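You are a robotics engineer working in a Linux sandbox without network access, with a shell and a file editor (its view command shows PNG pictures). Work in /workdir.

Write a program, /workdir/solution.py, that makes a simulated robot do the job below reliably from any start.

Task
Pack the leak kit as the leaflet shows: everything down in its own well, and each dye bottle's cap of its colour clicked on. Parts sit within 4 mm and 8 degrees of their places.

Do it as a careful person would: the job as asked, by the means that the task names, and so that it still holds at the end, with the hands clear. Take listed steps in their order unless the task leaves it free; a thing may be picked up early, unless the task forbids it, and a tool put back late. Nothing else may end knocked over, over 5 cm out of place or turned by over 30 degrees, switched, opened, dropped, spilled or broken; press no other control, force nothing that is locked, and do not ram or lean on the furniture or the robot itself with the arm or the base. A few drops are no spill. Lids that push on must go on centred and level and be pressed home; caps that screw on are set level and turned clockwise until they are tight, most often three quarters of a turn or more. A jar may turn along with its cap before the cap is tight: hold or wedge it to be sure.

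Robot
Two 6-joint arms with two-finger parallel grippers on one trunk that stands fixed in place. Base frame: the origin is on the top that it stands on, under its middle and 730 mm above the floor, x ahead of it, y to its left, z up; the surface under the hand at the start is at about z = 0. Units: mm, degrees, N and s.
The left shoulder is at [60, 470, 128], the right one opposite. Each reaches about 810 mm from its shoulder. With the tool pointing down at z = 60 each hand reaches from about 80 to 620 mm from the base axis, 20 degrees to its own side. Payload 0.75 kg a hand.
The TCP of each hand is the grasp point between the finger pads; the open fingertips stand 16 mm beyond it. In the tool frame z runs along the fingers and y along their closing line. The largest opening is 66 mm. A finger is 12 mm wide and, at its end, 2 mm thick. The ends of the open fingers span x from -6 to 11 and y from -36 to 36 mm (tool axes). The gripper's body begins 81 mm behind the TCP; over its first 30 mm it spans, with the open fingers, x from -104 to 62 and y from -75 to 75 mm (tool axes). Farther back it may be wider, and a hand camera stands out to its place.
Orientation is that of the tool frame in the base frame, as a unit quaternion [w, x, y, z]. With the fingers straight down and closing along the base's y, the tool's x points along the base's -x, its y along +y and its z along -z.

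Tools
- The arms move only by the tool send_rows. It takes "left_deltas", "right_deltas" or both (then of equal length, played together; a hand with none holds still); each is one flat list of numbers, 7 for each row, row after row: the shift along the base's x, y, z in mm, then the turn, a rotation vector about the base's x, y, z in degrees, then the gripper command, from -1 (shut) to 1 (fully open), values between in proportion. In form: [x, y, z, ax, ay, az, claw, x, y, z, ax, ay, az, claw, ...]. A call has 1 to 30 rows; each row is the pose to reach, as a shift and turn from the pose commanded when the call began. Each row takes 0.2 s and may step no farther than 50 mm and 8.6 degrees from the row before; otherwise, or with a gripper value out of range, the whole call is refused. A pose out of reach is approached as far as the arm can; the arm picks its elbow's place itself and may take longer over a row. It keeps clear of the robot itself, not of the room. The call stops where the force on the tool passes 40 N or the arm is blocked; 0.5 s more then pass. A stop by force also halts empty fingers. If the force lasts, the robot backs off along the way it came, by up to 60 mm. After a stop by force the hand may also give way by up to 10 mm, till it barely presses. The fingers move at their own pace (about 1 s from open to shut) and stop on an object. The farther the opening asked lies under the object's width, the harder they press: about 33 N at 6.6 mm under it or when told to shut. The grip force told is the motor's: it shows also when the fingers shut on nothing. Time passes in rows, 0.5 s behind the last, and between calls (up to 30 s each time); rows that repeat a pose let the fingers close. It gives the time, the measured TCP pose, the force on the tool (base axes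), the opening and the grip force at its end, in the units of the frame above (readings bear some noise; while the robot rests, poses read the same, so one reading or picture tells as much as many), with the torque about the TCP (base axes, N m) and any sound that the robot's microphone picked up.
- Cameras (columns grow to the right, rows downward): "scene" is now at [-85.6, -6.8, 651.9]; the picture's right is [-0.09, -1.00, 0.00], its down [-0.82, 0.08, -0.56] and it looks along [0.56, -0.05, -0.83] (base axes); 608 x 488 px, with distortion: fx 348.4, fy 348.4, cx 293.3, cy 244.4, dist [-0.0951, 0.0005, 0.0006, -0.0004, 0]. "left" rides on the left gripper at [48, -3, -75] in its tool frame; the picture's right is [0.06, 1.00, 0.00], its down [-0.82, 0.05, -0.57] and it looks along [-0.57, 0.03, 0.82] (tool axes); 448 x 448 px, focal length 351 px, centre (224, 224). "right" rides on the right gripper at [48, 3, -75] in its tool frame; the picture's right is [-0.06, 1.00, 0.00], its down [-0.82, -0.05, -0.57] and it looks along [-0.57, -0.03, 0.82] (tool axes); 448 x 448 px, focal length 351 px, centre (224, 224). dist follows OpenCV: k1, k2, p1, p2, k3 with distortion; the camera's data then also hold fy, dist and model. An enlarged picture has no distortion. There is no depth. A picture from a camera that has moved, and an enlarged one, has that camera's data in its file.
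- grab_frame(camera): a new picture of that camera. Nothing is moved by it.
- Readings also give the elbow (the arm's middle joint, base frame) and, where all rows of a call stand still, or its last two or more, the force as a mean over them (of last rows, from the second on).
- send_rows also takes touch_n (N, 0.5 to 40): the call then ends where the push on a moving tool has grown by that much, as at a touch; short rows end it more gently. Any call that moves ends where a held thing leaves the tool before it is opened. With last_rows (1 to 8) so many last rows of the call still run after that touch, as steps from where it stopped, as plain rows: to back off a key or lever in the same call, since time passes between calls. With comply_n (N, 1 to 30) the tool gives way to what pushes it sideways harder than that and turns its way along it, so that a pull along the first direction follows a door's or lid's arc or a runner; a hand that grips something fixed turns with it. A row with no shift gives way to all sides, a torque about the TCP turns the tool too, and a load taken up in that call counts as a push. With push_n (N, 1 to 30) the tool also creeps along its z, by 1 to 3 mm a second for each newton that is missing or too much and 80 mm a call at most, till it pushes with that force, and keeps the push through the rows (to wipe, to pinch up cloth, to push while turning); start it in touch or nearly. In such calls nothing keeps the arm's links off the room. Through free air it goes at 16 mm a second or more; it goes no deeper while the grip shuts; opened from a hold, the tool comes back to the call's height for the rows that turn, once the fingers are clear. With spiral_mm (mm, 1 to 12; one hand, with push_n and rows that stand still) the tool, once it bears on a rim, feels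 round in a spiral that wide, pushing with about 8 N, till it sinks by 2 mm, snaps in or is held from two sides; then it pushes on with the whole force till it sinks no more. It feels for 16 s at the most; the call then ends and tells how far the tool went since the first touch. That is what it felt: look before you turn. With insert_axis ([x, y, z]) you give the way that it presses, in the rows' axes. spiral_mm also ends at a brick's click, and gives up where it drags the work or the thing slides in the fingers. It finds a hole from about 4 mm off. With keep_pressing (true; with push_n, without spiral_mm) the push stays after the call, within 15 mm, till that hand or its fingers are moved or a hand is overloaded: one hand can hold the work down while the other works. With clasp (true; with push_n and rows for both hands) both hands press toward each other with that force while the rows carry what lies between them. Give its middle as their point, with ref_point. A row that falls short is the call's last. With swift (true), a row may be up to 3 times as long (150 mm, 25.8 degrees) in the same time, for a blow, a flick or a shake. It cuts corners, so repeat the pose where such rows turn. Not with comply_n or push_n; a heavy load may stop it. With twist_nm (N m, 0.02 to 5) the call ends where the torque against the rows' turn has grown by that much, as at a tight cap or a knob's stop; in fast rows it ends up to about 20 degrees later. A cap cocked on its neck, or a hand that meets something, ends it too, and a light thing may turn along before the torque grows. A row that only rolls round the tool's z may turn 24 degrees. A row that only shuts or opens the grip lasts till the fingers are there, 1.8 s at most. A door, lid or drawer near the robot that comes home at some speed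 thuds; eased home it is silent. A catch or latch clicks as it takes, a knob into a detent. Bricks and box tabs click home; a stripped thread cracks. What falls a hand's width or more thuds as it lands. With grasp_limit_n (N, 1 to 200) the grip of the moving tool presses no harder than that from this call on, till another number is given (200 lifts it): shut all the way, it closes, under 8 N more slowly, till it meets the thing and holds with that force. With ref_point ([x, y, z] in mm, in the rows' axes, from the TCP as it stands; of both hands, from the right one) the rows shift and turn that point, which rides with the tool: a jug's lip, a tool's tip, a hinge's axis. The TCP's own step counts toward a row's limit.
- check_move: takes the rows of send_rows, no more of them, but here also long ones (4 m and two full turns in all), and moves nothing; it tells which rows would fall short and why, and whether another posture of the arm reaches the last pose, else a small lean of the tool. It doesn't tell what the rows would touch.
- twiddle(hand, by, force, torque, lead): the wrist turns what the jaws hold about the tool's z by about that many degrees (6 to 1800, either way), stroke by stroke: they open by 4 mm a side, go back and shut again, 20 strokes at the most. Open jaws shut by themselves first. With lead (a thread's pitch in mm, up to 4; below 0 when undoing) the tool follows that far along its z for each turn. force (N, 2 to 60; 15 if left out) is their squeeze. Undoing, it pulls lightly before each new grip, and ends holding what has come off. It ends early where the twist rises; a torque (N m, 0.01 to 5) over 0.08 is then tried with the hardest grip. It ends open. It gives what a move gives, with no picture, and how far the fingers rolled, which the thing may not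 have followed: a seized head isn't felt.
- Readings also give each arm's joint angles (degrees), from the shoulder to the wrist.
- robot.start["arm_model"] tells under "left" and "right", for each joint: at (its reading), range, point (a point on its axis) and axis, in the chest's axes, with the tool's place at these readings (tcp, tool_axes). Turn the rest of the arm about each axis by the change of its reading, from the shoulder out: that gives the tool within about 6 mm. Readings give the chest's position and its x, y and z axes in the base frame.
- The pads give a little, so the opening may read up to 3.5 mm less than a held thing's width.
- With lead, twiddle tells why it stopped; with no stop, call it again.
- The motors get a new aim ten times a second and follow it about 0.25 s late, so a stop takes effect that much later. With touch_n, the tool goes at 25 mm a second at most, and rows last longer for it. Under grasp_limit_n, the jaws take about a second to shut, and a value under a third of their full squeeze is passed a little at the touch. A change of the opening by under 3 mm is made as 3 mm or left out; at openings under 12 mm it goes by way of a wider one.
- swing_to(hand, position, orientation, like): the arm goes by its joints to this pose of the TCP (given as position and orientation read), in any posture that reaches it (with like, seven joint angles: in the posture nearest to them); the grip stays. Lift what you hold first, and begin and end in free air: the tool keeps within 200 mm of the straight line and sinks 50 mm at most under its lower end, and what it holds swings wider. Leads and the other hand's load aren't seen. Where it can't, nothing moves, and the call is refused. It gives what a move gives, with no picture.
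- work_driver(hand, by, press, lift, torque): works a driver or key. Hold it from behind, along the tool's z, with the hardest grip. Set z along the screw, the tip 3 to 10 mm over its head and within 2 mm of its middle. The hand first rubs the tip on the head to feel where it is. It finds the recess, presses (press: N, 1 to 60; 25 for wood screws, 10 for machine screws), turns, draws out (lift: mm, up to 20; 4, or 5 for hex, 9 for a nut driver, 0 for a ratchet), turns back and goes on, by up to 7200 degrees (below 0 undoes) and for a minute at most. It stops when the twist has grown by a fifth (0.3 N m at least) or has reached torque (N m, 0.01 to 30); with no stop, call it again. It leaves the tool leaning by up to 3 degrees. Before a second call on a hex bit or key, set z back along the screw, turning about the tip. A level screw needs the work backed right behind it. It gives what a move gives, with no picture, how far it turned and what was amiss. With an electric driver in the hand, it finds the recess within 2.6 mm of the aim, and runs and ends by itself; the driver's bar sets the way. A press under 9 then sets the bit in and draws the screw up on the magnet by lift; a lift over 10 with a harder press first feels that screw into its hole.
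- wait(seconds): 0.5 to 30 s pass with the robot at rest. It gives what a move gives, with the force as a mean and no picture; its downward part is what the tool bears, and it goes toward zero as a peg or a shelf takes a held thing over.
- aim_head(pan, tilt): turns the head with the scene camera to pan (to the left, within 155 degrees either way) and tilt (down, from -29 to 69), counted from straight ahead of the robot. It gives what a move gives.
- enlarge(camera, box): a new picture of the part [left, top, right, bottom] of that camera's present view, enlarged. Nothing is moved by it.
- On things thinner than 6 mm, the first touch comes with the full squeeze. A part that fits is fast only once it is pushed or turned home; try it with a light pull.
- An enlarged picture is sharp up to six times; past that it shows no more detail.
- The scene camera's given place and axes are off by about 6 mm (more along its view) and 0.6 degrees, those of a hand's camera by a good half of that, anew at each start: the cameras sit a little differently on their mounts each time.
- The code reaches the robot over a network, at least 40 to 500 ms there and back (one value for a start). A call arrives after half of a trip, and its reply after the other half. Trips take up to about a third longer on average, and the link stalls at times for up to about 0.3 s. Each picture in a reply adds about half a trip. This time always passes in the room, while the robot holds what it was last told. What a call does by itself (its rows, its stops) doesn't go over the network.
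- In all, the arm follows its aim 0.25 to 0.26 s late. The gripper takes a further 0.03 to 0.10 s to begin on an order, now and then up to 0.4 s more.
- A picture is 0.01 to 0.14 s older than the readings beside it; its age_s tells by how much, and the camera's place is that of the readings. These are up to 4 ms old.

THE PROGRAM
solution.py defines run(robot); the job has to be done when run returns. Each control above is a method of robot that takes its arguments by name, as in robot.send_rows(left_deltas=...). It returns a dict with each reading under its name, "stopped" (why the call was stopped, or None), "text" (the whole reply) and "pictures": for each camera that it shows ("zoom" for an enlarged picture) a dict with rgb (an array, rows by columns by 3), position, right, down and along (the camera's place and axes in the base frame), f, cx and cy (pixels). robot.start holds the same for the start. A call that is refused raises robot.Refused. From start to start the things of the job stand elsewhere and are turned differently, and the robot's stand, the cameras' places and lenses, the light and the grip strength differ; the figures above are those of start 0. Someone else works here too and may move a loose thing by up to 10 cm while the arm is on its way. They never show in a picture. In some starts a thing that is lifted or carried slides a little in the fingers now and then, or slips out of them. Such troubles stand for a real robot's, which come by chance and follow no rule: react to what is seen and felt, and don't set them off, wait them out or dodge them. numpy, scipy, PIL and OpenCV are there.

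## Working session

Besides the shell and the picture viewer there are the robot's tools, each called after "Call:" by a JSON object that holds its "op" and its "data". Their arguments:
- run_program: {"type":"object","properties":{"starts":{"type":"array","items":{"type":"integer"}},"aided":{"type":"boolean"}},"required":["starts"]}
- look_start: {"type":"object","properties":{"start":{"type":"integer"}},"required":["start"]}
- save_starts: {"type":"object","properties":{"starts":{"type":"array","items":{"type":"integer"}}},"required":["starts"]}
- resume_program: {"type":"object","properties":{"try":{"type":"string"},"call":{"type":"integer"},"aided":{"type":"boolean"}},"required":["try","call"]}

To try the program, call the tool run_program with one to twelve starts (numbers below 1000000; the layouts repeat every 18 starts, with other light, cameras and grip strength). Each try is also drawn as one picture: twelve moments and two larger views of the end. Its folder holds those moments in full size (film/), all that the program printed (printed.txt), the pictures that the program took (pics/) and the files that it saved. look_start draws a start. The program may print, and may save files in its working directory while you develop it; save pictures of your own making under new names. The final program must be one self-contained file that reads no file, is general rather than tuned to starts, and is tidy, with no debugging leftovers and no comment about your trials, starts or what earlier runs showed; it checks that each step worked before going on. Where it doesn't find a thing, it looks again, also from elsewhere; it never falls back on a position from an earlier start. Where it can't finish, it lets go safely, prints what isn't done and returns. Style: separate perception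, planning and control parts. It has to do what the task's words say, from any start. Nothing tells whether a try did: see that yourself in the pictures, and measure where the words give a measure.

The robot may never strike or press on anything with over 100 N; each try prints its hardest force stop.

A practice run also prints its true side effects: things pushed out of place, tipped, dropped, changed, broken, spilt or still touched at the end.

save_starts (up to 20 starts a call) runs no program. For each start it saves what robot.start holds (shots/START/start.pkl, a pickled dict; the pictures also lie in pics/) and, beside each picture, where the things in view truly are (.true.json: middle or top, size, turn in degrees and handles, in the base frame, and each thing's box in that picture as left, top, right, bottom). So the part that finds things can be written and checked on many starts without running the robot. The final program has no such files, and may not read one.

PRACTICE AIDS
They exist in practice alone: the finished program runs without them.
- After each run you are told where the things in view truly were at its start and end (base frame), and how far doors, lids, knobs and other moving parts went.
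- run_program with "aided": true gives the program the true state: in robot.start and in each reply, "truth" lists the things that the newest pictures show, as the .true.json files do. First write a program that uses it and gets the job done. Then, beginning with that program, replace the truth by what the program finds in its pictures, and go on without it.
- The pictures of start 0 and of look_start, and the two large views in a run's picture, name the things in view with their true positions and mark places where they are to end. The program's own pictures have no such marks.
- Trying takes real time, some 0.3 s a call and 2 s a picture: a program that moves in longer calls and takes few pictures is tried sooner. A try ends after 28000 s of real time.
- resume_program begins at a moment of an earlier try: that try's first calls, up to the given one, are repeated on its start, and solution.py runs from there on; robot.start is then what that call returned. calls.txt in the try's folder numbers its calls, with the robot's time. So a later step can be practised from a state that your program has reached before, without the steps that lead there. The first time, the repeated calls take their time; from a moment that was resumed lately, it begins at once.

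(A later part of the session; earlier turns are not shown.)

View /workdir/tmp/m0.png

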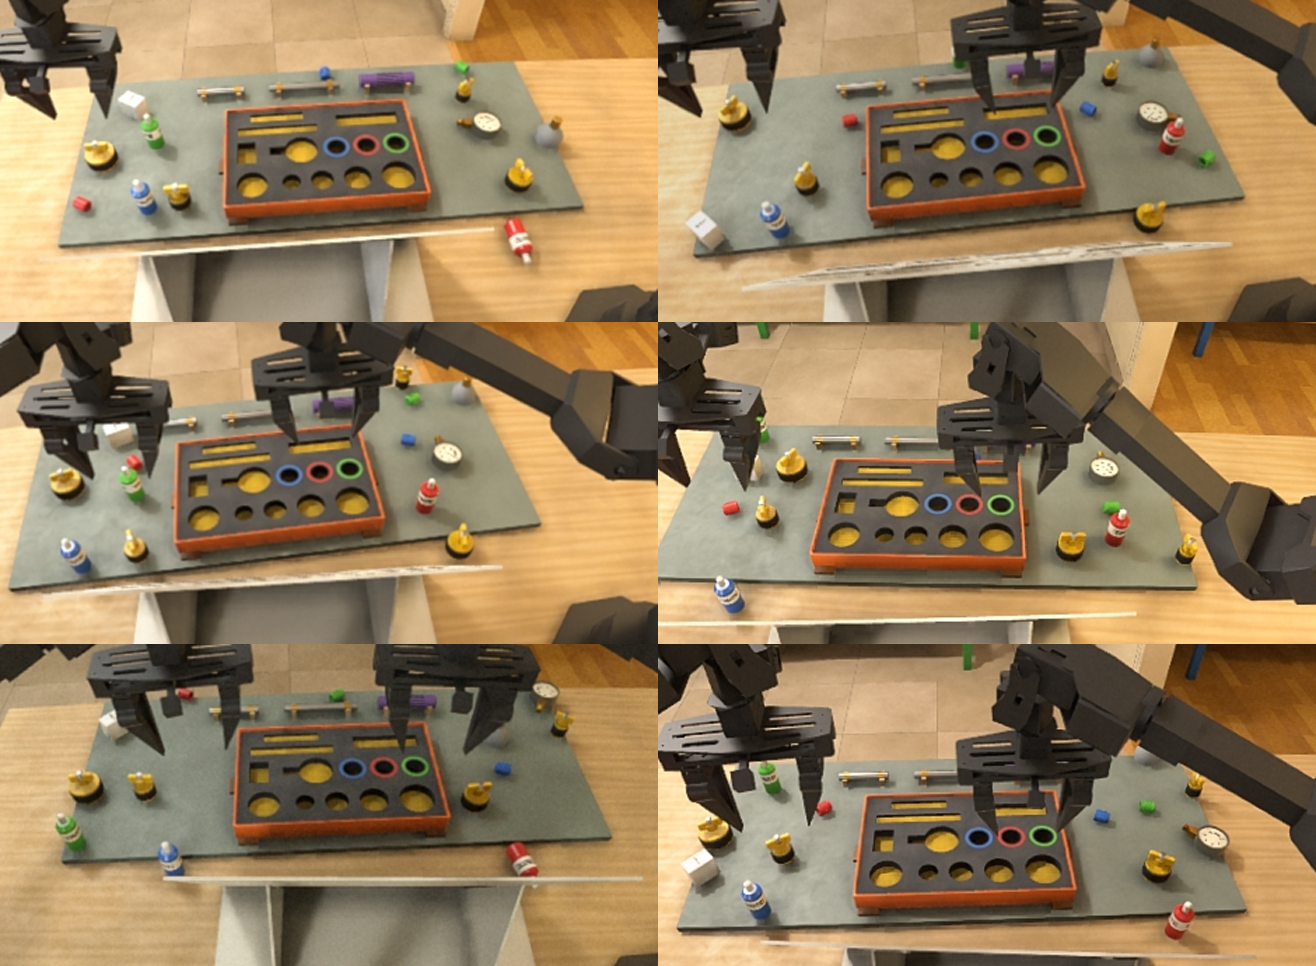

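View /workdir/tmp/m1.png

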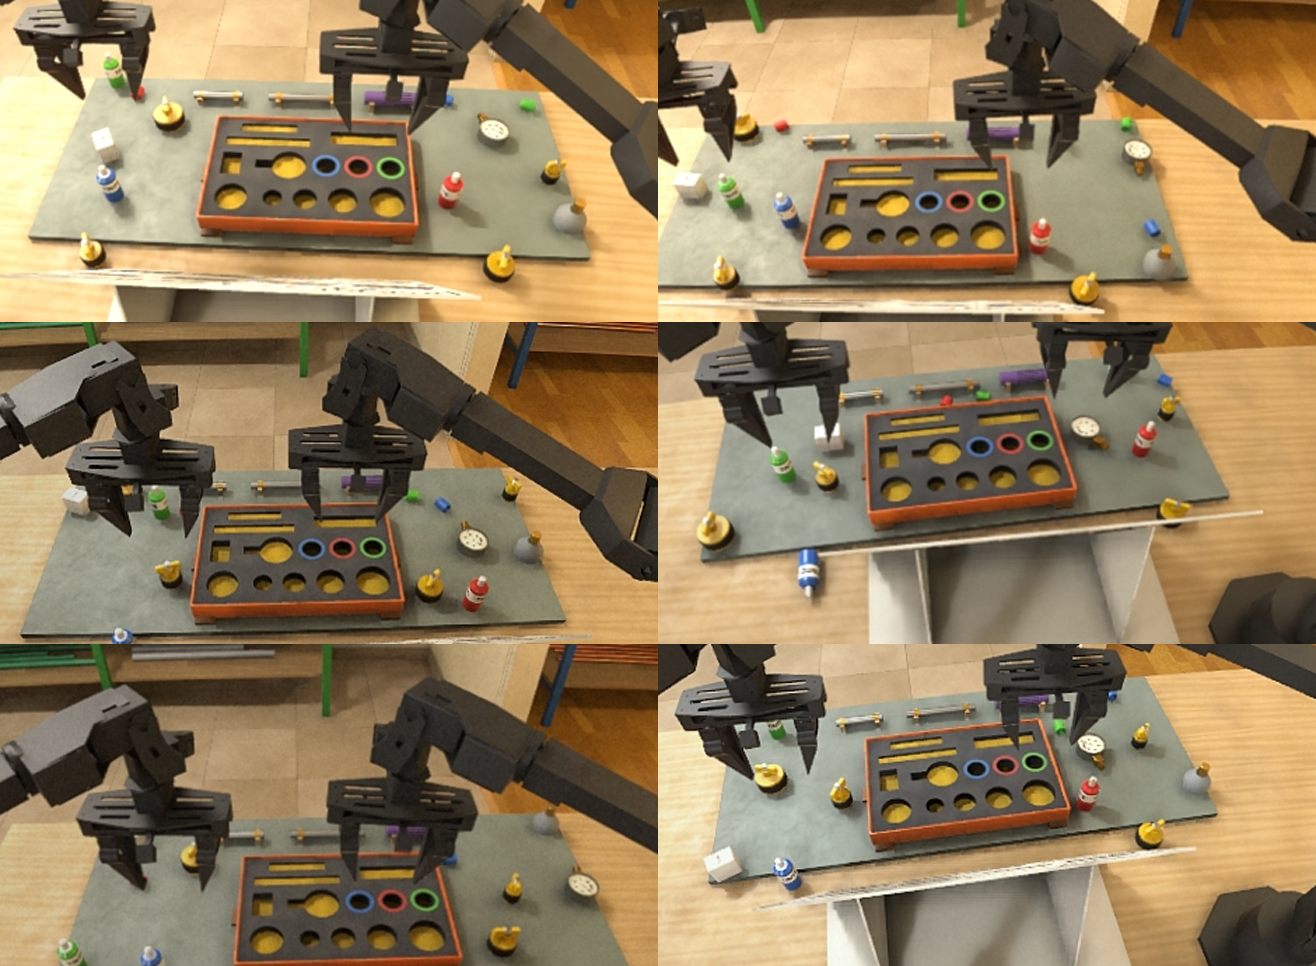

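View /workdir/tmp/m2.png

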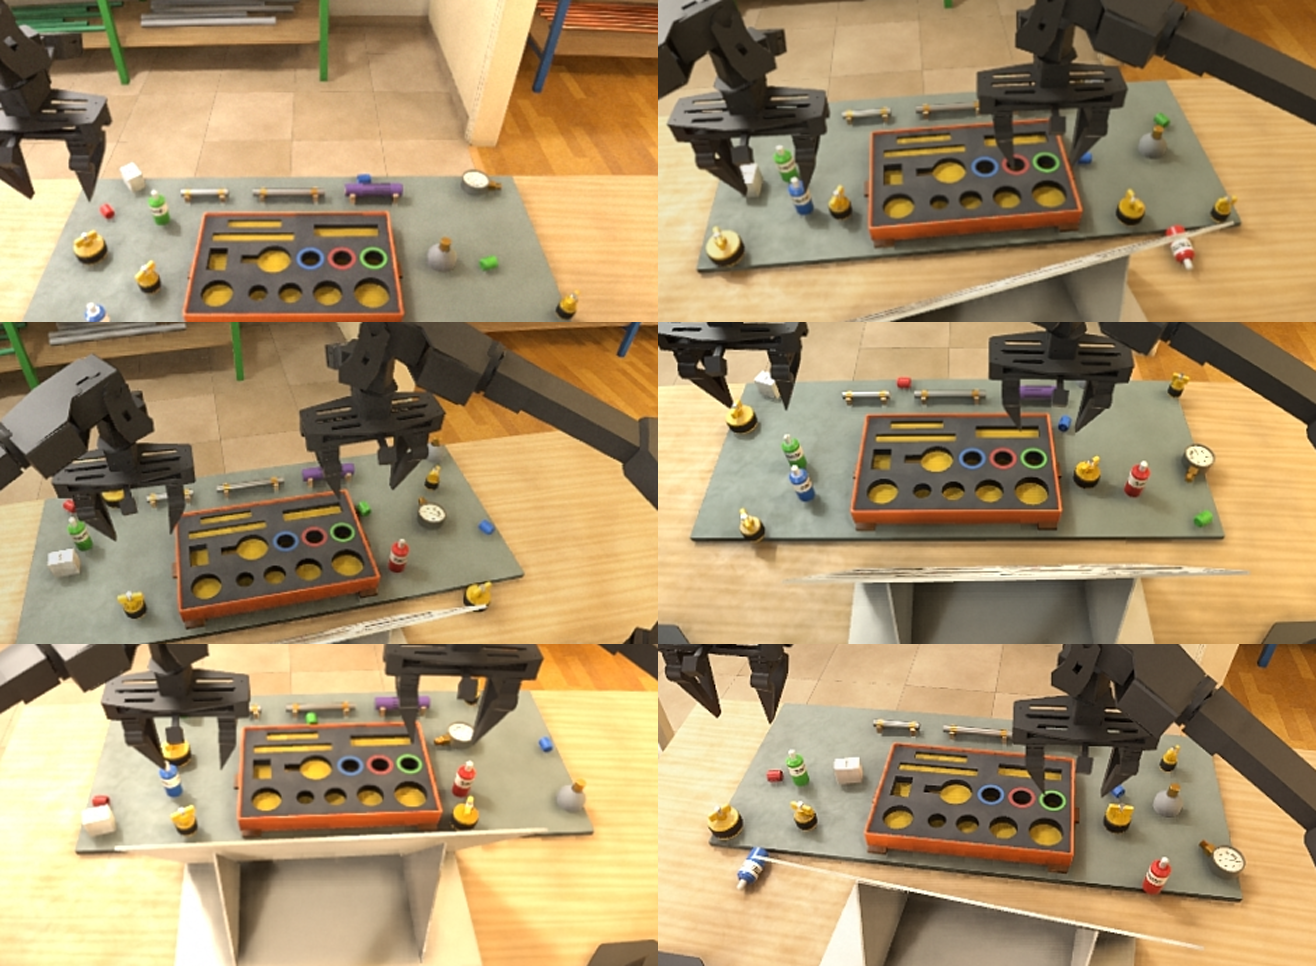

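```bash
cd /workdir; python3 -c "
import json,glob,pickle
short={'bottle cap':'cap','dye bottle':'bot','long listening rod':'lrod','short listening rod':'srod','narrow drain bung':'b34','narrowest drain bung':'b27','wide drain bung':'b42','widest drain bung':'b52','pressure gauge':'gau','purple torch':'tor','smoke pellet pack':'pack','sniffer bell':'bell','leaflet':'LEAF'}
for s in range(8,18):
    seen={}
    for c in ['scene','left','right']:
        for t in json.load(open(f'shots/{s}/pics/000_{c}.true.json'))['things']:
            seen[(t['name'],tuple(t['centre']))]=t
    print(s,'; '.join('%s %d,%d,%d y%d%s'%(short.get(t['name'],t['name']),*t['centre'],t['yaw'],(' T%d'%t['tilt'] if t['tilt']>5 and t['name']!='bottle cap' else '')) for t in sorted(seen.values(),key=lambda t:t['name'])))
for s in range(18):
    st=pickle.load(open(f'shots/{s}/start.pkl','rb'))
    print(s,st['left_position'],st['right_position'],st['head pan, tilt'],st['pictures']['scene']['f'],st['pictures']['left']['f'],st['pictures']['right']['f'],st['chest position'])
"
```

```text
8 cap 577,-238,22 y-92; cap 552,176,22 y-179; cap 551,-291,22 y28; bot 547,219,48 y112; bot 339,-291,48 y45; bot 275,226,36 y-124; lrod 605,-5,26 y90; b34 397,179,37 y108; b27 575,-427,37 y25; gau 467,-320,25 y0; tor 605,-160,31 y90; srod 605,150,26 y90; pack 568,373,30 y-21; bell 438,-418,38 y85; b42 362,-226,37 y140; b52 602,290,37 y56
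9 cap 572,-124,22 y-66; cap 564,-54,22 y137; cap 574,-475,22 y27; bot 444,223,48 y56; bot 414,-368,48 y75; bot 257,182,14 y-88 T90; LEAF 186,-111,133 y88; lrod 605,-55,26 y90; b34 416,154,37 y-135; b27 488,-442,37 y-89; gau 453,-288,25 y-144; tor 605,-210,31 y90; srod 605,100,26 y90; pack 504,152,30 y-178; b42 282,-374,25 y63; b52 340,323,37 y-10
10 cap 655,-134,22 y-106; cap 507,260,22 y70; cap 541,-258,22 y94; bot 345,319,48 y64; bot 284,-322,36 y-119; bot 331,199,48 y170; lrod 605,-55,26 y90; b34 273,210,25 y40; b27 457,-343,37 y171; gau 476,-466,25 y-14; tor 605,-210,31 y90; srod 605,100,26 y90; pack 607,282,30 y82; bell 624,-460,38 y-24; b42 365,-300,37 y90; b52 549,168,37 y-18
11 cap 532,-267,22 y-1; cap 583,343,22 y51; cap 609,-393,22 y0; bot 608,256,48 y-150; bot 354,-265,48 y-105; bot 289,217,36 y-142; lrod 605,-55,26 y90; b34 423,134,37 y149; b27 473,-402,37 y132; gau 458,-309,25 y-170; tor 605,-210,31 y90; srod 605,100,26 y90; pack 321,318,30 y22; bell 368,-471,38 y170; b42 277,-351,25 y-67; b52 486,256,37 y-107
12 cap 440,-284,22 y102; cap 562,373,22 y-136; cap 644,-96,22 y-78; bot 549,270,48 y-18; bot 269,-282,36 y-154; bot 320,310,48 y-10; lrod 605,45,26 y90; b34 403,258,37 y-28; b27 346,-381,37 y-48; gau 627,-316,25 y-97; tor 605,-110,31 y90; srod 606,200,26 y90; pack 645,345,30 y127; bell 452,-209,38 y179; b42 277,-219,25 y-165; b52 470,374,37 y-46
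13 cap 588,-433,22 y-125; cap 650,312,22 y-13; cap 508,-266,22 y-62; bot 526,227,48 y-151; bot 316,-372,14 y89 T90; bot 454,195,48 y12; lrod 655,-55,26 y90; b34 439,136,37 y-18; b27 369,-453,37 y97; gau 699,-325,25 y46; tor 655,-210,31 y90; srod 655,100,26 y90; pack 508,287,30 y87; bell 524,-393,38 y-85; b42 385,-309,37 y13; b52 379,304,37 y-156
14 cap 501,-255,22 y-166; cap 620,289,22 y-128; cap 410,-465,22 y-150; bot 523,256,48 y-147; bot 366,-273,48 y-177; bot 245,260,14 y88 T90; lrod 605,-55,26 y90; b34 365,160,37 y90; b27 541,-407,37 y-52; gau 467,-370,25 y0; tor 605,-210,31 y90; srod 605,100,26 y90; pack 474,281,30 y4; bell 631,-448,38 y-7; b42 275,-382,25 y108; b52 629,201,37 y-87
15 cap 330,-356,22 y114; cap 644,134,22 y79; cap 535,-160,22 y-21; bot 451,300,48 y-178; bot 392,-256,48 y33; bot 386,274,48 y68; lrod 605,45,26 y90; b34 312,342,37 y30; b27 624,-382,37 y66; gau 439,-371,25 y149; tor 605,-110,31 y90; srod 606,200,26 y90; pack 635,389,30 y157; bell 654,-218,38 y98; b42 414,-181,37 y130; b52 548,422,37 y-1
16 cap 622,-37,22 y-170; cap 446,321,22 y80; cap 545,-463,22 y-174; bot 664,205,48 y-33; bot 446,-279,48 y-156; bot 469,202,48 y-55; lrod 655,-55,26 y90; b34 389,172,37 y120; b27 676,-353,37 y-33; gau 565,-293,25 y103; tor 655,-210,31 y90; srod 655,100,26 y90; pack 399,312,30 y-166; bell 417,-465,38 y-73; b42 381,-269,37 y-23; b52 548,206,37 y149
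17 cap 649,-185,22 y110; cap 503,435,22 y-4; cap 545,-154,22 y-15; bot 505,389,48 y74; bot 359,-201,48 y-51; bot 311,407,14 y83 T90; lrod 655,95,26 y90; b34 412,347,37 y-107; b27 619,-249,37 y137; gau 418,-309,25 y40; tor 655,-60,31 y90; srod 656,250,26 y90; pack 522,305,30 y13; bell 523,-239,38 y61; b42 473,-151,37 y90; b52 387,477,37 y142
0 [368.9, 245.1, 231.6] [349.8, -690.8, 217.5] [-5.3, 55.7] 348.4 350.7 350.7 [-0.1, 0.1, 128.0]
1 [301.1, 187.1, 303.1] [335.1, -115.1, 230.9] [-6.9, 55.8] 362.4 350.7 350.7 [0.1, -0.1, 128.2]
2 [318.6, 154.8, 231.0] [343.3, -87.4, 230.3] [-8.3, 54.2] 353.7 350.7 350.7 [-0.1, -0.1, 128.2]
3 [312.2, 279.2, 275.6] [351.6, -45.1, 229.0] [0.5, 49.6] 380.9 350.7 350.7 [0.1, -0.2, 127.9]
4 [337.4, 109.2, 262.5] [319.6, -153.7, 262.5] [-2.8, 55.0] 374.9 350.7 350.7 [0.1, 0.1, 128.1]
5 [311.1, 170.8, 280.6] [342.5, -90.7, 229.8] [-2.7, 48.4] 382.7 350.7 350.7 [-0.0, -0.0, 128.1]
6 [393.0, 278.7, 231.3] [349.9, -54.6, 229.9] [2.0, 53.8] 371.9 350.7 350.7 [0.0, -0.0, 127.8]
7 [342.3, 311.3, 258.6] [347.7, -68.0, 229.7] [-0.9, 50.5] 358.2 350.7 350.7 [0.1, -0.1, 127.9]
8 [323.1, 145.7, 231.5] [344.6, -82.6, 230.1] [-2.6, 47.6] 358.2 350.7 350.7 [0.1, -0.0, 127.8]
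9 [327.0, 136.3, 230.1] [360.0, -214.4, 231.4] [-8.5, 57.4] 350.3 350.7 350.7 [-0.1, 0.1, 128.0]
10 [326.8, 137.3, 230.6] [337.5, -107.6, 229.8] [-2.0, 45.0] 378.9 350.7 350.7 [-0.1, -0.0, 128.1]
11 [317.5, 156.6, 231.4] [316.5, -158.9, 231.2] [-8.5, 57.6] 341.9 350.7 350.7 [0.1, -0.1, 128.0]
12 [317.8, 272.8, 309.8] [376.2, -653.7, 254.5] [-0.1, 44.6] 362.8 350.7 350.7 [0.0, 0.1, 128.1]
13 [316.2, 159.7, 231.5] [327.7, -135.0, 230.6] [-5.6, 50.3] 375.2 350.7 350.7 [-0.0, 0.1, 128.0]
14 [340.8, 97.7, 230.3] [308.1, -175.5, 281.3] [-12.5, 47.7] 342.6 350.7 350.7 [-0.1, -0.0, 128.0]
15 [334.5, 252.5, 275.1] [341.6, -93.4, 229.5] [-0.3, 56.7] 352.5 350.7 350.7 [0.2, 0.0, 128.0]
16 [332.7, 121.6, 230.4] [316.2, -160.4, 275.5] [-2.0, 55.2] 357.9 350.7 350.7 [0.1, -0.0, 128.1]
17 [347.3, 327.2, 305.0] [349.3, -59.1, 229.7] [7.6, 53.2] 373.1 350.7 350.7 [0.0, 0.0, 128.0]
```

```bash
cd /workdir; cat > solution.py <<'EOF'
import numpy as np, time, pickle, cv2
from scipy.spatial.transform import Rotation as Rot

def q2R(q): return Rot.from_quat([q[1],q[2],q[3],q[0]]).as_matrix()
def R2q(R):
    x,y,z,w=Rot.from_matrix(R).as_quat(); return [w,x,y,z]
DOWN=np.diag([-1.,1,-1])
def run(robot):
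    st=robot.start
    def show(tag,r):
        print(tag, {k:(list(v.keys()) if k=='pictures' else v) for k,v in r.items() if k not in('text','truth','arm_model')})
    for box in ([220,160,390,270],[110,150,230,260],[380,135,490,295],[200,135,380,180]):
        t=time.time(); r=robot.enlarge(camera='scene',box=box); print(time.time()-t)
        p=r['pictures']['zoom']; print({a:(b if a!='rgb' else b.shape) for a,b in p.items()})
    print(r['text'])
    r=robot.enlarge(camera='left',box=[40,0,220,110])
    r=robot.enlarge(camera='left',box=[260,10,380,100])
    r=robot.enlarge(camera='left',box=[160,130,330,300])
    t=time.time()
    r=robot.send_rows(left_deltas=[0,0,25,0,0,0,1, 0,0,50,0,0,0,1, 0,0,50,0,0,0,1]); print(time.time()-t)
    show('up',r); print(r['text'])
    R=Rot.from_euler('y',25,degrees=True).as_matrix()@Rot.from_euler('z',180,degrees=True).as_matrix()@DOWN
    try:
        r=robot.swing_to(hand='left',position=[440,0,290],orientation=R2q(R)); show('swing',r); print(r['text'])
    except robot.Refused as e:
        print('refused',e)
        R=Rot.from_euler('z',180,degrees=True).as_matrix()@DOWN
        r=robot.swing_to(hand='left',position=[440,0,290],orientation=R2q(R)); show('swing',r)
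    r=robot.grab_frame(camera='left'); print(r['text'])
    r=robot.grab_frame(camera='scene')
    r=robot.enlarge(camera='left',box=[0,100,448,448])
EOF
```

```text
(no output)
```

Call:
{"op": "run_program", "data": {"starts": [0], "aided": true}}

```text
start 0: the program crashed; ended at 3 s after 10 calls; force stops 0; side effects: none; picture: runs/003_start0/film.png
truly, at the start (base frame, mm): widest drain bung middle [465.0, 300.0, 37.0], turned 90.0 degrees; wide drain bung middle [356.0, -386.0, 37.0], turned 14.0 degrees; narrow drain bung middle [365.0, 160.0, 37.0], turned 90.0 degrees; narrowest drain bung middle [559.0, -348.0, 37.0], turned -61.0 degrees; dye bottle middle [497.0, 212.0, 48.0], turned 125.0 degrees; dye bottle middle [246.0, -356.0, 14.0], turned -87.0 degrees; dye bottle middle [361.0, 212.0, 48.0], turned 21.0 degrees; sniffer bell middle [450.0, -478.0, 38.0], turned 150.0 degrees; pressure gauge middle [483.0, -356.0, 25.0], turned 70.0 degrees; smoke pellet pack middle [579.0, 258.0, 30.0], turned -33.0 degrees; purple torch middle [605.0, -210.0, 31.0], turned 90.0 degrees; long listening rod middle [605.0, -55.0, 26.0], turned 90.0 degrees; short listening rod middle [605.0, 100.0, 26.0], turned 90.0 degrees; bottle cap middle [640.0, -370.0, 22.0], turned 32.0 degrees; bottle cap middle [372.0, 317.0, 22.0], turned -115.0 degrees; bottle cap middle [640.0, -98.0, 22.0], turned -179.0 degrees
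truly, at the end (base frame, mm): widest drain bung middle [465.0, 300.0, 37.0], turned 90.0 degrees; wide drain bung middle [356.0, -386.0, 37.0], turned 14.0 degrees; narrow drain bung middle [365.0, 160.0, 37.0], turned 90.0 degrees; narrowest drain bung middle [559.0, -348.0, 37.0], turned -61.0 degrees; dye bottle middle [497.0, 212.0, 48.0], turned 125.0 degrees; dye bottle middle [246.0, -356.0, 14.0], turned -87.0 degrees; dye bottle middle [361.0, 212.0, 48.0], turned 21.0 degrees; sniffer bell middle [450.0, -478.0, 38.0], turned 150.0 degrees; pressure gauge middle [483.0, -356.0, 25.0], turned 70.0 degrees; smoke pellet pack middle [579.0, 258.0, 30.0], turned -33.0 degrees; purple torch middle [605.0, -210.0, 31.0], turned 90.0 degrees; long listening rod middle [605.0, -55.0, 26.0], turned 90.0 degrees; short listening rod middle [605.0, 100.0, 26.0], turned 90.0 degrees; bottle cap middle [640.0, -370.0, 22.0], turned 32.0 degrees; bottle cap middle [372.0, 317.0, 22.0], turned -115.0 degrees; bottle cap middle [640.0, -98.0, 22.0], turned -179.0 degrees
1], 'right_position': [350.0, -690.6, 217.3], 'right_orientation': [-0.015, 0.0, 1.0, 0.011], 'right_contact_force': [0.4, -0.4, 0.7], 'right_torque': [0.06, 0.06, 0.01], 'right_gripper_width': 66.0, 'right_grip_force': 0.2, 'right_joint angles': [-37.3, 2.4, 0.0, 89.2, 0.0, 90.6, -37.3], 'right_elbow': [117.2, -514.1, 425.0], "left joints allow a turn about the tool's z of": [210.0, -130.0], 'chest position': [-0.1, 0.1, 128.0], 'chest axes': [[1.0, 0.0, 0.0], [0.0, 1.0, 0.0], [0.0, 0.0, 1.0]], 'head pan, tilt': [-5.3, 55.7], 'pictures': []}
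time_s: 2.6
left_position: [368.0, 246.0, 283.1]
left_orientation: [0.0, 0.0, 1.0, 0.002]
left_contact_force: [-3.2, 1.8, -2.6]
left_torque: [-0.08, -0.06, 0.0]
left_gripper_width: 66.0
left_grip_force: 0.0
left_joint angles: [36.1, 5.5, 0.0, 72.7, -0.1, 102.1, 36.0]
left_elbow: [131.0, 417.8, 421.1]
right_position: [350.0, -690.6, 217.3]
right_orientation: [-0.015, 0.0, 1.0, 0.011]
right_contact_force: [0.4, -0.4, 0.7]
right_torque: [0.06, 0.06, 0.01]
right_gripper_width: 66.0
right_grip_force: 0.2
right_joint angles: [-37.3, 2.4, 0.0, 89.2, 0.0, 90.6, -37.3]
right_elbow: [117.2, -514.1, 425.0]
left joints allow a turn about the tool's z of: [210.0, -130.0]
chest position: [-0.1, 0.1, 128.0]
chest axes: [[1.0, 0.0, 0.0], [0.0, 1.0, 0.0], [0.0, 0.0, 1.0]]
head pan, tilt: [-5.3, 55.7]
refused it found no way there; nothing moved
Traceback (most recent call last):
  File "solution.py", line 24, in run
    r=robot.swing_to(hand='left',position=[440,0,290],orientation=R2q(R)); show('swing',r); print(r['text'])
Refused: it found no way there; nothing moved

During handling of the above exception, another exception occurred:

Traceback (most recent call last):
  File "solution.py", line 28, in run
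    r=robot.swing_to(hand='left',position=[440,0,290],orientation=R2q(R)); show('swing',r)
Refused: it found no way there; nothing moved
```

```bash
cd /workdir; ls runs/003_start0 runs/003_start0/pics; head -c 2500 runs/003_start0/printed.txt; cat runs/003_start0/calls.txt
```

```text
runs/003_start0:
calls.txt
film
film.png
pics
printed.txt
solution.py

runs/003_start0/pics:
000_left.json
000_left.png
000_right.json
000_right.png
000_scene.json
000_scene.png
001_zoom.json
001_zoom.png
002_zoom.json
002_zoom.png
003_zoom.json
003_zoom.png
004_zoom.json
004_zoom.png
005_zoom.json
005_zoom.png
006_zoom.json
006_zoom.png
007_zoom.json
007_zoom.png
0.8750636577606201
{'position': array([-85.6,  -6.9, 651.9]), 'right': array([-0.0918, -0.9958,  0.    ]), 'down': array([-0.8223,  0.0758, -0.564 ]), 'along': array([ 0.5616, -0.0517, -0.8258]), 'f': 1230.1, 'cx': 261.4, 'cy': 348.7, 'age_s': 0.033, 'rgb': (486, 608, 3)}
0.7050995826721191
{'position': array([-85.6,  -6.9, 651.9]), 'right': array([-0.0917, -0.9958,  0.    ]), 'down': array([-0.8223,  0.0757, -0.564 ]), 'along': array([ 0.5616, -0.0517, -0.8258]), 'f': 1485.8, 'cx': 844.4, 'cy': 418.0, 'age_s': 0.023, 'rgb': (486, 608, 3)}
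0.7954375743865967
{'position': array([-85.6,  -6.9, 651.9]), 'right': array([-0.0917, -0.9958,  0.    ]), 'down': array([-0.8223,  0.0758, -0.564 ]), 'along': array([ 0.5616, -0.0517, -0.8258]), 'f': 1015.0, 'cx': -123.2, 'cy': 333.7, 'age_s': 0.024, 'rgb': (486, 608, 3)}
0.8739864826202393
{'position': array([-85.6,  -6.9, 651.9]), 'right': array([-0.0918, -0.9958,  0.    ]), 'down': array([-0.8223,  0.0758, -0.564 ]), 'along': array([ 0.5616, -0.0518, -0.8258]), 'f': 1157.6, 'cx': 315.0, 'cy': 535.3, 'age_s': 0.024, 'rgb': (486, 608, 3)}
3.32 times; it has an f, cx and cy of its own
1.0581188201904297
up {'stopped': None, 'time_s': 2.6, 'left_position': [368.0, 246.0, 283.1], 'left_orientation': [0.0, 0.0, 1.0, 0.002], 'left_contact_force': [-3.2, 1.8, -2.6], 'left_torque': [-0.08, -0.06, 0.0], 'left_gripper_width': 66.0, 'left_grip_force': 0.0, 'left_joint angles': [36.1, 5.5, 0.0, 72.7, -0.1, 102.1, 36.0], 'left_elbow': [131.0, 417.8, 421.1], 'right_position': [350.0, -690.6, 217.3], 'right_orientation': [-0.015, 0.0, 1.0, 0.011], 'right_contact_force': [0.4, -0.4, 0.7], 'right_torque': [0.06, 0.06, 0.01], 'right_gripper_width': 66.0, 'right_grip_force': 0.2, 'right_joint angles': [-37.3, 2.4, 0.0, 89.2, 0.0, 90.6, -37.3], 'right_elbow': [117.2, -514.1, 425.0], "left joints allow a turn about the tool's z of": [210.0, -130.0], 'chest position': [-0.1, 0.1, 128.0], 'chest axes': [[1.0, 0.0, 0.0], [0.0, 1.0, 0.0], [0.0, 0.0, 1.0]], 'head pan, tilt': [-5.3, 55.7], 'pictures': []}
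time_s: 2.6
left_position: [368.0, 246.0, 283.1]
left_orientation: [0.0, 0.0, 1.0, 0.002]
left_contact_force: [-3.2, 1.8, -2.6]
left_torque: [-0.08, -0.06, 0.0]
left_gripper_width: 66.0
left_grip_force: 0.0
left_joint angles: [36.1, 5.5, 0.0, 72.7, -0.1, 102.1, 36.0]
left_elbow: [131.0, 417.8, 421.1]
right_position: [350.0, -690.6, 217.3]
right_orientation: [-0.015, 0.0, 1.0, 0.011]
right_contact_force: [0.4, -0.4, 0.7]
right_torque: [0.06, 0.1 0.1 s enlarge
2 0.3 s enlarge
3 0.5 s enlarge
4 0.7 s enlarge
5 0.9 s enlarge
6 1.1 s enlarge
7 1.3 s enlarge
8 2.6 s send_rows
```

View /workdir/runs/003_start0/film.png

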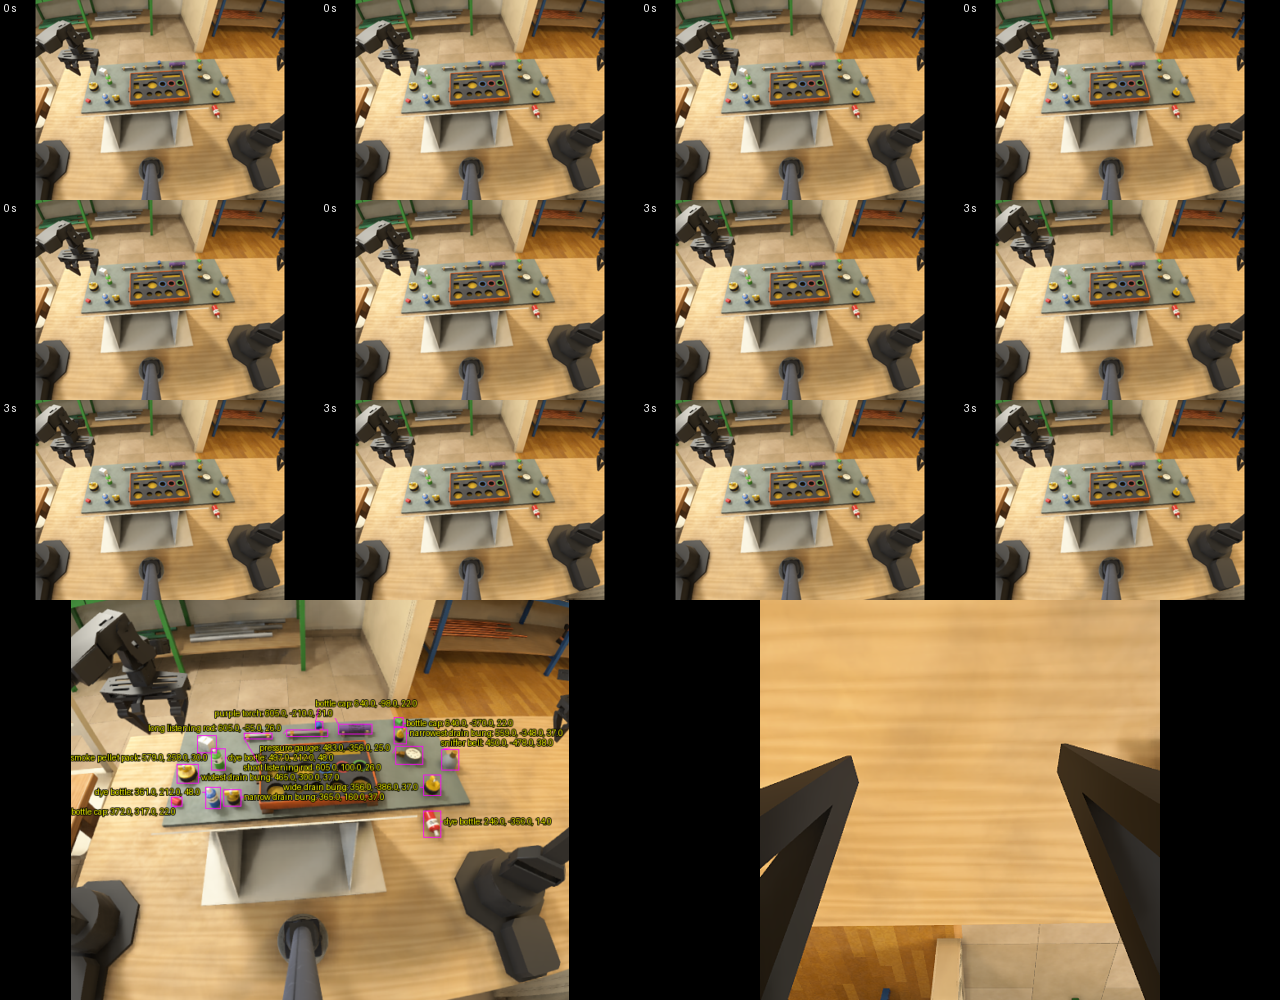

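```bash
cd /workdir; python3 -c "
import cv2,numpy as np
P='runs/003_start0/pics/'
ims=[cv2.imread(P+f'00{i}_zoom.png') for i in range(1,8)]
print([i.shape for i in ims])
cv2.imwrite('tmp/a.png',np.vstack([np.hstack(ims[:2]),np.hstack(ims[2:4])]))
cv2.imwrite('tmp/b.png',np.hstack(ims[4:]))
"
```

```text
[(486, 608, 3), (486, 608, 3), (486, 608, 3), (486, 608, 3), (448, 448, 3), (448, 448, 3), (448, 448, 3)]
```

View /workdir/tmp/a.png

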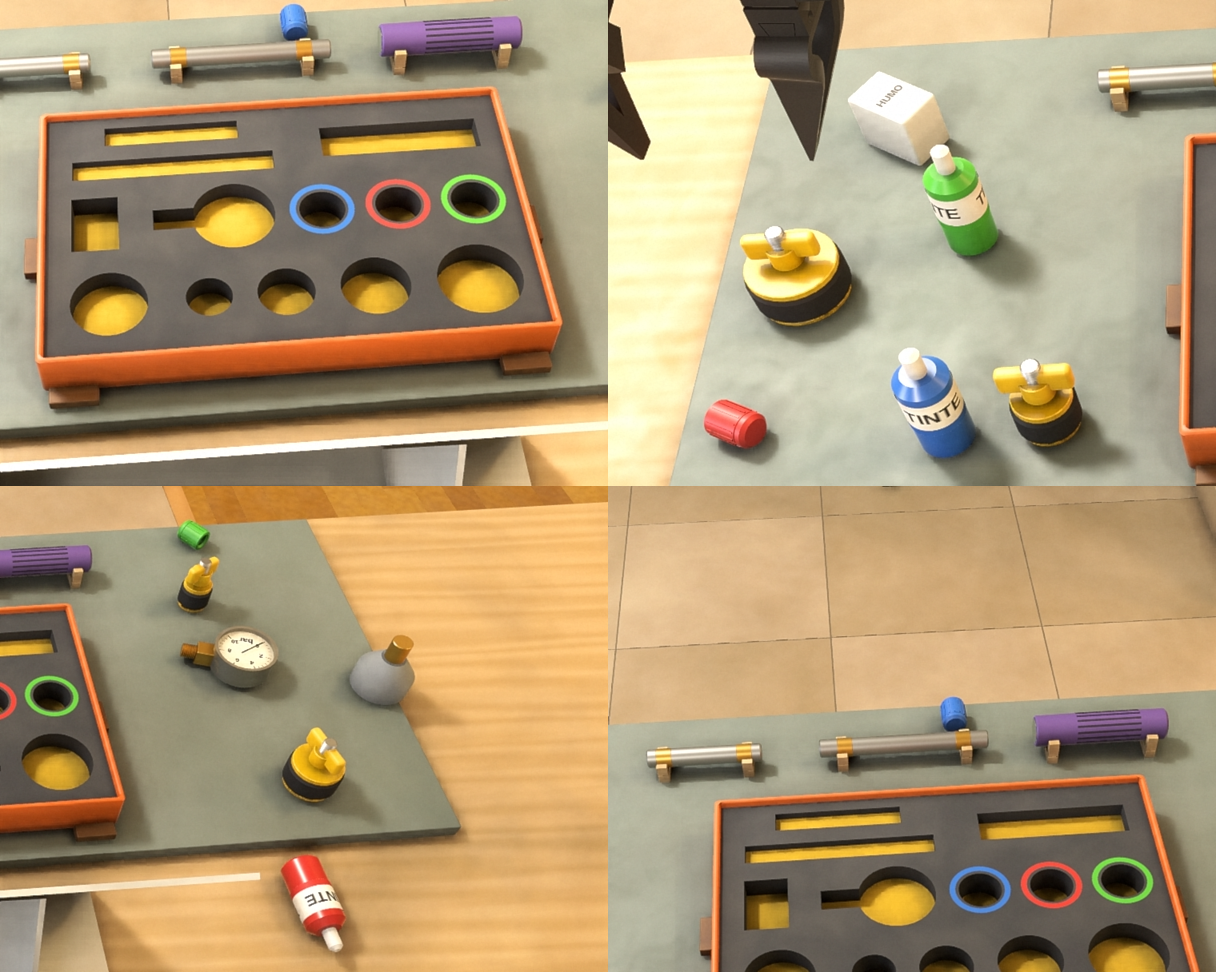

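View /workdir/tmp/b.png

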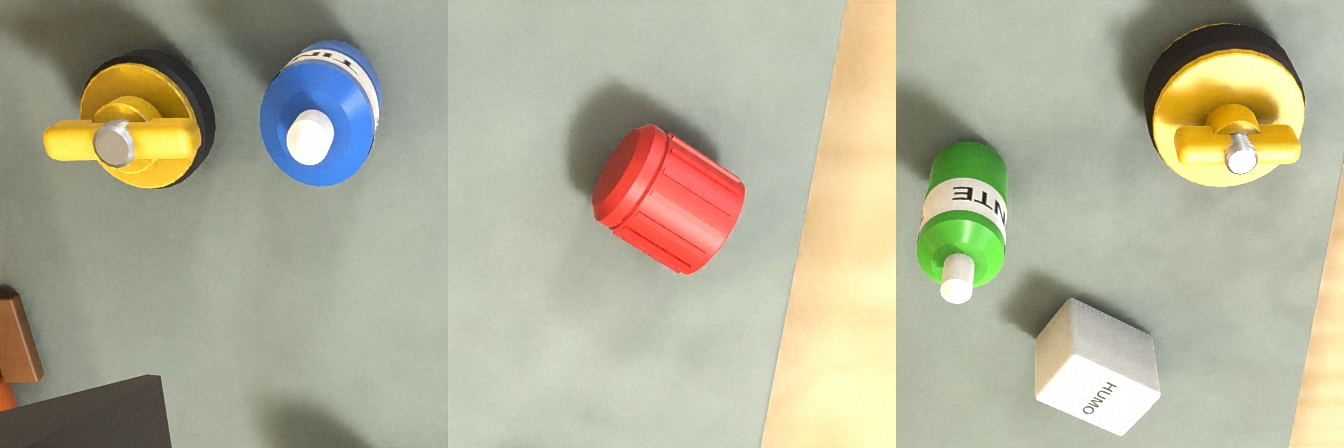

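```bash
cd /workdir; mkdir -p dev; cat > dev/base.py <<'EOF'
import numpy as np, time, pickle, cv2
from scipy.spatial.transform import Rotation as Rot

def q2R(q): return Rot.from_quat([q[1],q[2],q[3],q[0]]).as_matrix()
def R2q(R):
    x,y,z,w=Rot.from_matrix(R).as_quat(); return [w,x,y,z]
def rv(v): return Rot.from_rotvec(np.radians(v)).as_matrix()
def vr(R): return np.degrees(Rot.from_matrix(R).as_rotvec())
def Rx(a): return rv([a,0,0])
def Ry(a): return rv([0,a,0])
def Rz(a): return rv([0,0,a])
DOWN=np.diag([-1.,1,-1])
L1=305.9; L2=300.; L3=199.8; OFF=11.27
LO=np.array([-175,-104,2,-175,-105,-175.]); HI=np.array([175,70,178,175,126,175.])
SIDE={'left':1,'right':-1}
T0=np.array([[0,0,1],[0,1,0],[-1,0,0.]])
def fk(hand,q):
    s=SIDE[hand]
    sh=np.array([60,470.*s,128])
    A=Rz(-s*q[0]); 
    el=sh+A@Ry(q[1]+OFF)@[0,0,L1]
    F=A@Ry(q[1]+q[2]-90)
    wr=el+F@[L2,0,0]
    R=F@Rx(-s*q[3])@Ry(q[4])@Rx(-s*q[5])@T0
    return wr+R@[0,0,L3],R,(sh,el,wr)
def ik(hand,p,R,like=None):
    s=SIDE[hand]
    sh=np.array([60,470.*s,128])
    w=np.asarray(p)-R@[0,0,L3]-sh
    d=np.linalg.norm(w)
    if d>L1+L2-1: return None
    az=np.degrees(np.arctan2(w[1],w[0])); r=np.hypot(w[0],w[1])
    a=np.degrees(np.arctan2(r,w[2]))-np.degrees(np.arccos((L1**2+d*d-L2**2)/(2*L1*d)))
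    er,ez=L1*np.sin(np.radians(a)),L1*np.cos(np.radians(a))
    pit=np.degrees(np.arctan2(ez-w[2],r-er))
    q2=a-OFF; q3=pit+90-q2
    M=(Rz(az)@Ry(pit)).T@R@T0.T
    a4,a5,a6=Rot.from_matrix(M).as_euler('XYX',degrees=True)
    wrap=lambda x:(x+180)%360-180
    c=[np.array([-s*az,q2,q3,-s*a4,a5,-s*a6]),np.array([-s*az,q2,q3,wrap(-s*a4+180),-a5,wrap(-s*a6+180)])]
    c=[q for q in c if (q>=LO).all() and (q<=HI).all()]
    if not c: return None
    if like is None: return min(c,key=lambda q:abs(q[3]))
    return min(c,key=lambda q:np.abs(q-like).sum())
class Dev:
    def __init__(s,robot):
        s.robot=robot; s.r=robot.start; s.grip={'left':1.,'right':1.}; s.log=[]
    def q(s,h): return np.delete(np.array(s.r[h+'_joint angles']),2)
    def pose(s,h): return np.array(s.r[h+'_position']),q2R(s.r[h+'_orientation'])
    def rows(s,h,poses,**kw):
        p0,R0=s.pose(h)
        while poses:
            flat=[]; n=0
            for p,R in poses[:30]:
                v=vr(R@R0.T)
                if np.linalg.norm(v)>165: break
                flat+=[*(p-p0),*v,s.grip[h]]; n+=1
            s.r=s.robot.send_rows(**{h+'_deltas':[float(x) for x in flat]},**kw)
            if s.r['stopped']: print('STOP',s.r['stopped']); return False
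            p0,R0=poses[n-1]; poses=poses[n:]
        return True
    def line(s,h,p,R,step=40,turn=7,hold=1,**kw):
        p0,R0=s.pose(h); p=np.asarray(p,float); v=vr(R@R0.T)
        n=int(max(np.linalg.norm(p-p0)/step,np.linalg.norm(v)/turn))+1
        return s.rows(h,[(p0+(p-p0)*k/n,rv(v*k/n)@R0) for k in range(1,n+1)]+[(p,R)]*hold,**kw)
    def joint(s,h,p,R,hold=1):
        q0=s.q(h); q1=ik(h,p,R,q0)
        assert q1 is not None,'no ik'
        return s.toq(h,q1,hold)
    def toq(s,h,q1,hold=1):
        q0=s.q(h); n=1
        while True:
            P=[fk(h,q0+(q1-q0)*k/n)[:2] for k in range(n+1)]
            if all(np.linalg.norm(a[0]-b[0])<42 and np.linalg.norm(vr(a[1]@b[1].T))<7.5 for a,b in zip(P,P[1:])): break
            n+=1
        return s.rows(h,P[1:]+[P[-1]]*hold)
    def shot(s,cam,box=None,tag=''):
        r=s.robot.grab_frame(camera=cam) if box is None else s.robot.enlarge(camera=cam,box=box)
        pic=r['pictures'][cam if box is None else 'zoom']
        s.log.append(dict(tag=tag,cam=cam,pic=pic,truth=r.get('truth'),read={k:v for k,v in s.r.items() if k not in('pictures','text','truth','arm_model')}))
        return pic
    def save(s,name='log.pkl'): pickle.dump(s.log,open(name,'wb'))
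EOF
python3 - <<'EOF'
import sys; sys.path.insert(0,'/workdir/dev')
from base import *
for k in (0,1,12):
  st=pickle.load(open(f'/workdir/shots/{k}/start.pkl','rb'))
  for h in SIDE:
    q=np.delete(np.array(st['arm_model'][h]['at']),2)
    p,R,_=fk(h,q); print(h,(p-st[h+'_position']).round(2),vr(R@q2R(st[h+'_orientation']).T).round(2), (ik(h,p,R)-q).round(2))
R=Rz(34)@Ry(20)@Rz(180)@DOWN
for p in ([400,100,200],[380,80,170],[380,120,220]): print(ik('left',p,R), ik('left',p,Rz(34)@Rz(180)@DOWN))
EOF
```

```text
left [-0.02  0.13 -0.02] [-0.04  0.12  0.01] [ 0.  0. -0. -0.  0. -0.]
right [ 0.23  0.12 -0.01] [0.03 0.05 0.02] [-0.  0. -0. -0.  0.  0.]
left [ 0.04 -0.15 -0.35] [0.   0.1  0.05] [-0.  0. -0. -0.  0.  0.]
right [ 0.07  0.09 -0.19] [-0.07  0.09  0.09] [ 0.  0. -0. -0.  0.  0.]
left [ 0.11 -0.06  0.04] [-0.    0.02 -0.05] [ 0.  0. -0. -0.  0. -0.]
right [ 0.22 -0.04  0.04] [ 0.02 -0.01  0.06] [ 0. -0.  0. -0. -0.  0.]
[  39.9113886    34.99696722   45.74153498   19.81204073  104.16889371
 -102.02324572] [ 47.41950922  31.05855042  50.18904431  -0.          98.75240526
 -98.58049078]
[  43.04494432   33.55919633   53.99491334   19.60950947   96.70219038
 -101.37481483] [ 50.63068276  30.76747524  56.44189528  -0.          92.79062948
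 -95.36931724]
[  39.61741742   27.56846303   54.48401152   19.68243415  103.03038825
 -102.76145971] [ 47.56377021  24.14355397  57.71323873  -0.          98.1432073
 -98.43622979]
```

```bash
cd /workdir; cat > dev/p1.py <<'EOF'
def run(robot):
    d=Dev(robot); t=time.time()
    d.joint('left',[380,140,230],DOWN); d.shot('scene',[100,0,400,250])
    d.joint('left',[400,100,200],Rz(90)@DOWN); d.shot('scene',[100,0,400,250])
    d.joint('left',[400,100,200],Rz(34)@Ry(20)@Rz(180)@DOWN)
    d.shot('left'); d.shot('scene',[100,0,400,250])
    d.joint('left',[400,60,180],Rz(20)@Ry(20)@Rz(180)@DOWN)
    d.shot('left'); d.shot('left',[100,150,448,448])
    d.joint('left',[380,140,230],DOWN)
    d.joint('left',[380,300,230],DOWN)
    d.joint('right',[380,-300,230],DOWN)
    d.joint('right',[400,-120,200],Rz(-20)@Ry(20)@Rz(180)@DOWN)
    d.shot('right'); d.shot('right',[0,150,348,448])
    print(time.time()-t, [x['truth'] for x in d.log if x['cam']=='right'][0])
    d.save()
EOF
cat dev/base.py dev/p1.py > solution.py; python3 - <<'EOF'
import sys; sys.path.insert(0,'/workdir/dev')
from base import *
print(ik('left',[400,60,180],Rz(20)@Ry(20)@Rz(180)@DOWN),ik('right',[400,-120,200],Rz(-20)@Ry(20)@Rz(180)@DOWN))
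EOF
```

```text
None [  38.94014399   35.85007456   44.24646159   18.11975379  109.59969789
 -116.39308163]
```

Call:
{"op": "run_program", "data": {"starts": [0], "aided": true}}

```text
start 0: the program crashed; ended at 13 s after 8 calls; force stops 0; side effects: none; picture: runs/004_start0/film.png
truly, at the start (base frame, mm): widest drain bung middle [465.0, 300.0, 37.0], turned 90.0 degrees; wide drain bung middle [356.0, -386.0, 37.0], turned 14.0 degrees; narrow drain bung middle [365.0, 160.0, 37.0], turned 90.0 degrees; narrowest drain bung middle [559.0, -348.0, 37.0], turned -61.0 degrees; dye bottle middle [497.0, 212.0, 48.0], turned 125.0 degrees; dye bottle middle [246.0, -356.0, 14.0], turned -87.0 degrees; dye bottle middle [361.0, 212.0, 48.0], turned 21.0 degrees; sniffer bell middle [450.0, -478.0, 38.0], turned 150.0 degrees; pressure gauge middle [483.0, -356.0, 25.0], turned 70.0 degrees; smoke pellet pack middle [579.0, 258.0, 30.0], turned -33.0 degrees; purple torch middle [605.0, -210.0, 31.0], turned 90.0 degrees; long listening rod middle [605.0, -55.0, 26.0], turned 90.0 degrees; short listening rod middle [605.0, 100.0, 26.0], turned 90.0 degrees; bottle cap middle [640.0, -370.0, 22.0], turned 32.0 degrees; bottle cap middle [372.0, 317.0, 22.0], turned -115.0 degrees; bottle cap middle [640.0, -98.0, 22.0], turned -179.0 degrees
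truly, at the end (base frame, mm): widest drain bung middle [465.0, 300.0, 37.0], turned 90.0 degrees; wide drain bung middle [356.0, -386.0, 37.0], turned 14.0 degrees; narrow drain bung middle [365.0, 160.0, 37.0], turned 90.0 degrees; narrowest drain bung middle [559.0, -348.0, 37.0], turned -61.0 degrees; dye bottle middle [497.0, 212.0, 48.0], turned 125.0 degrees; dye bottle middle [246.0, -356.0, 14.0], turned -87.0 degrees; dye bottle middle [361.0, 212.0, 48.0], turned 21.0 degrees; sniffer bell middle [450.0, -478.0, 38.0], turned 150.0 degrees; pressure gauge middle [483.0, -356.0, 25.0], turned 70.0 degrees; smoke pellet pack middle [579.0, 258.0, 30.0], turned -33.0 degrees; purple torch middle [605.0, -210.0, 31.0], turned 90.0 degrees; long listening rod middle [605.0, -55.0, 26.0], turned 90.0 degrees; short listening rod middle [605.0, 100.0, 26.0], turned 90.0 degrees; bottle cap middle [640.0, -370.0, 22.0], turned 32.0 degrees; bottle cap middle [372.0, 317.0, 22.0], turned -115.0 degrees; bottle cap middle [640.0, -98.0, 22.0], turned -179.0 degrees
Traceback (most recent call last):
  File "solution.py", line 89, in run
    d.joint('left',[400,60,180],Rz(20)@Ry(20)@Rz(180)@DOWN)
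    ~~~~~~~^^^^^^^^^^^^^^^^^^^^^^^^^^^^^^^^^^^^^^^^^^^^^^^^
  File "solution.py", line 68, in joint
    assert q1 is not None,'no ik'
           ^^^^^^^^^^^^^^
AssertionError: no ik
```

```bash
cd /workdir; cat > dev/mont.py <<'EOF'
import sys,cv2,numpy as np
def mont(ims,out,cols=3,h=None):
    ims=[cv2.imread(i) if isinstance(i,str) else i for i in ims]
    if h: ims=[cv2.resize(i,(int(i.shape[1]*h/i.shape[0]),h),interpolation=cv2.INTER_AREA if h<i.shape[0] else cv2.INTER_CUBIC) for i in ims]
    H=max(i.shape[0] for i in ims); W=max(i.shape[1] for i in ims)
    rows=(len(ims)+cols-1)//cols
    g=np.zeros((rows*H,cols*W,3),np.uint8)
    for k,i in enumerate(ims): g[k//cols*H:k//cols*H+i.shape[0],k%cols*W:k%cols*W+i.shape[1]]=i
    cv2.imwrite(out,g)
if __name__=='__main__':
    mont(sys.argv[4:],sys.argv[1],int(sys.argv[2]),int(sys.argv[3]))
EOF
ls runs/004_start0/pics; python3 dev/mont.py tmp/a.png 2 0 runs/004_start0/pics/00[1-4]*.png
```

```text
000_left.json
000_left.png
000_right.json
000_right.png
000_scene.json
000_scene.png
002_zoom.json
002_zoom.png
004_zoom.json
004_zoom.png
008_left.json
008_left.png
009_zoom.json
009_zoom.png
```

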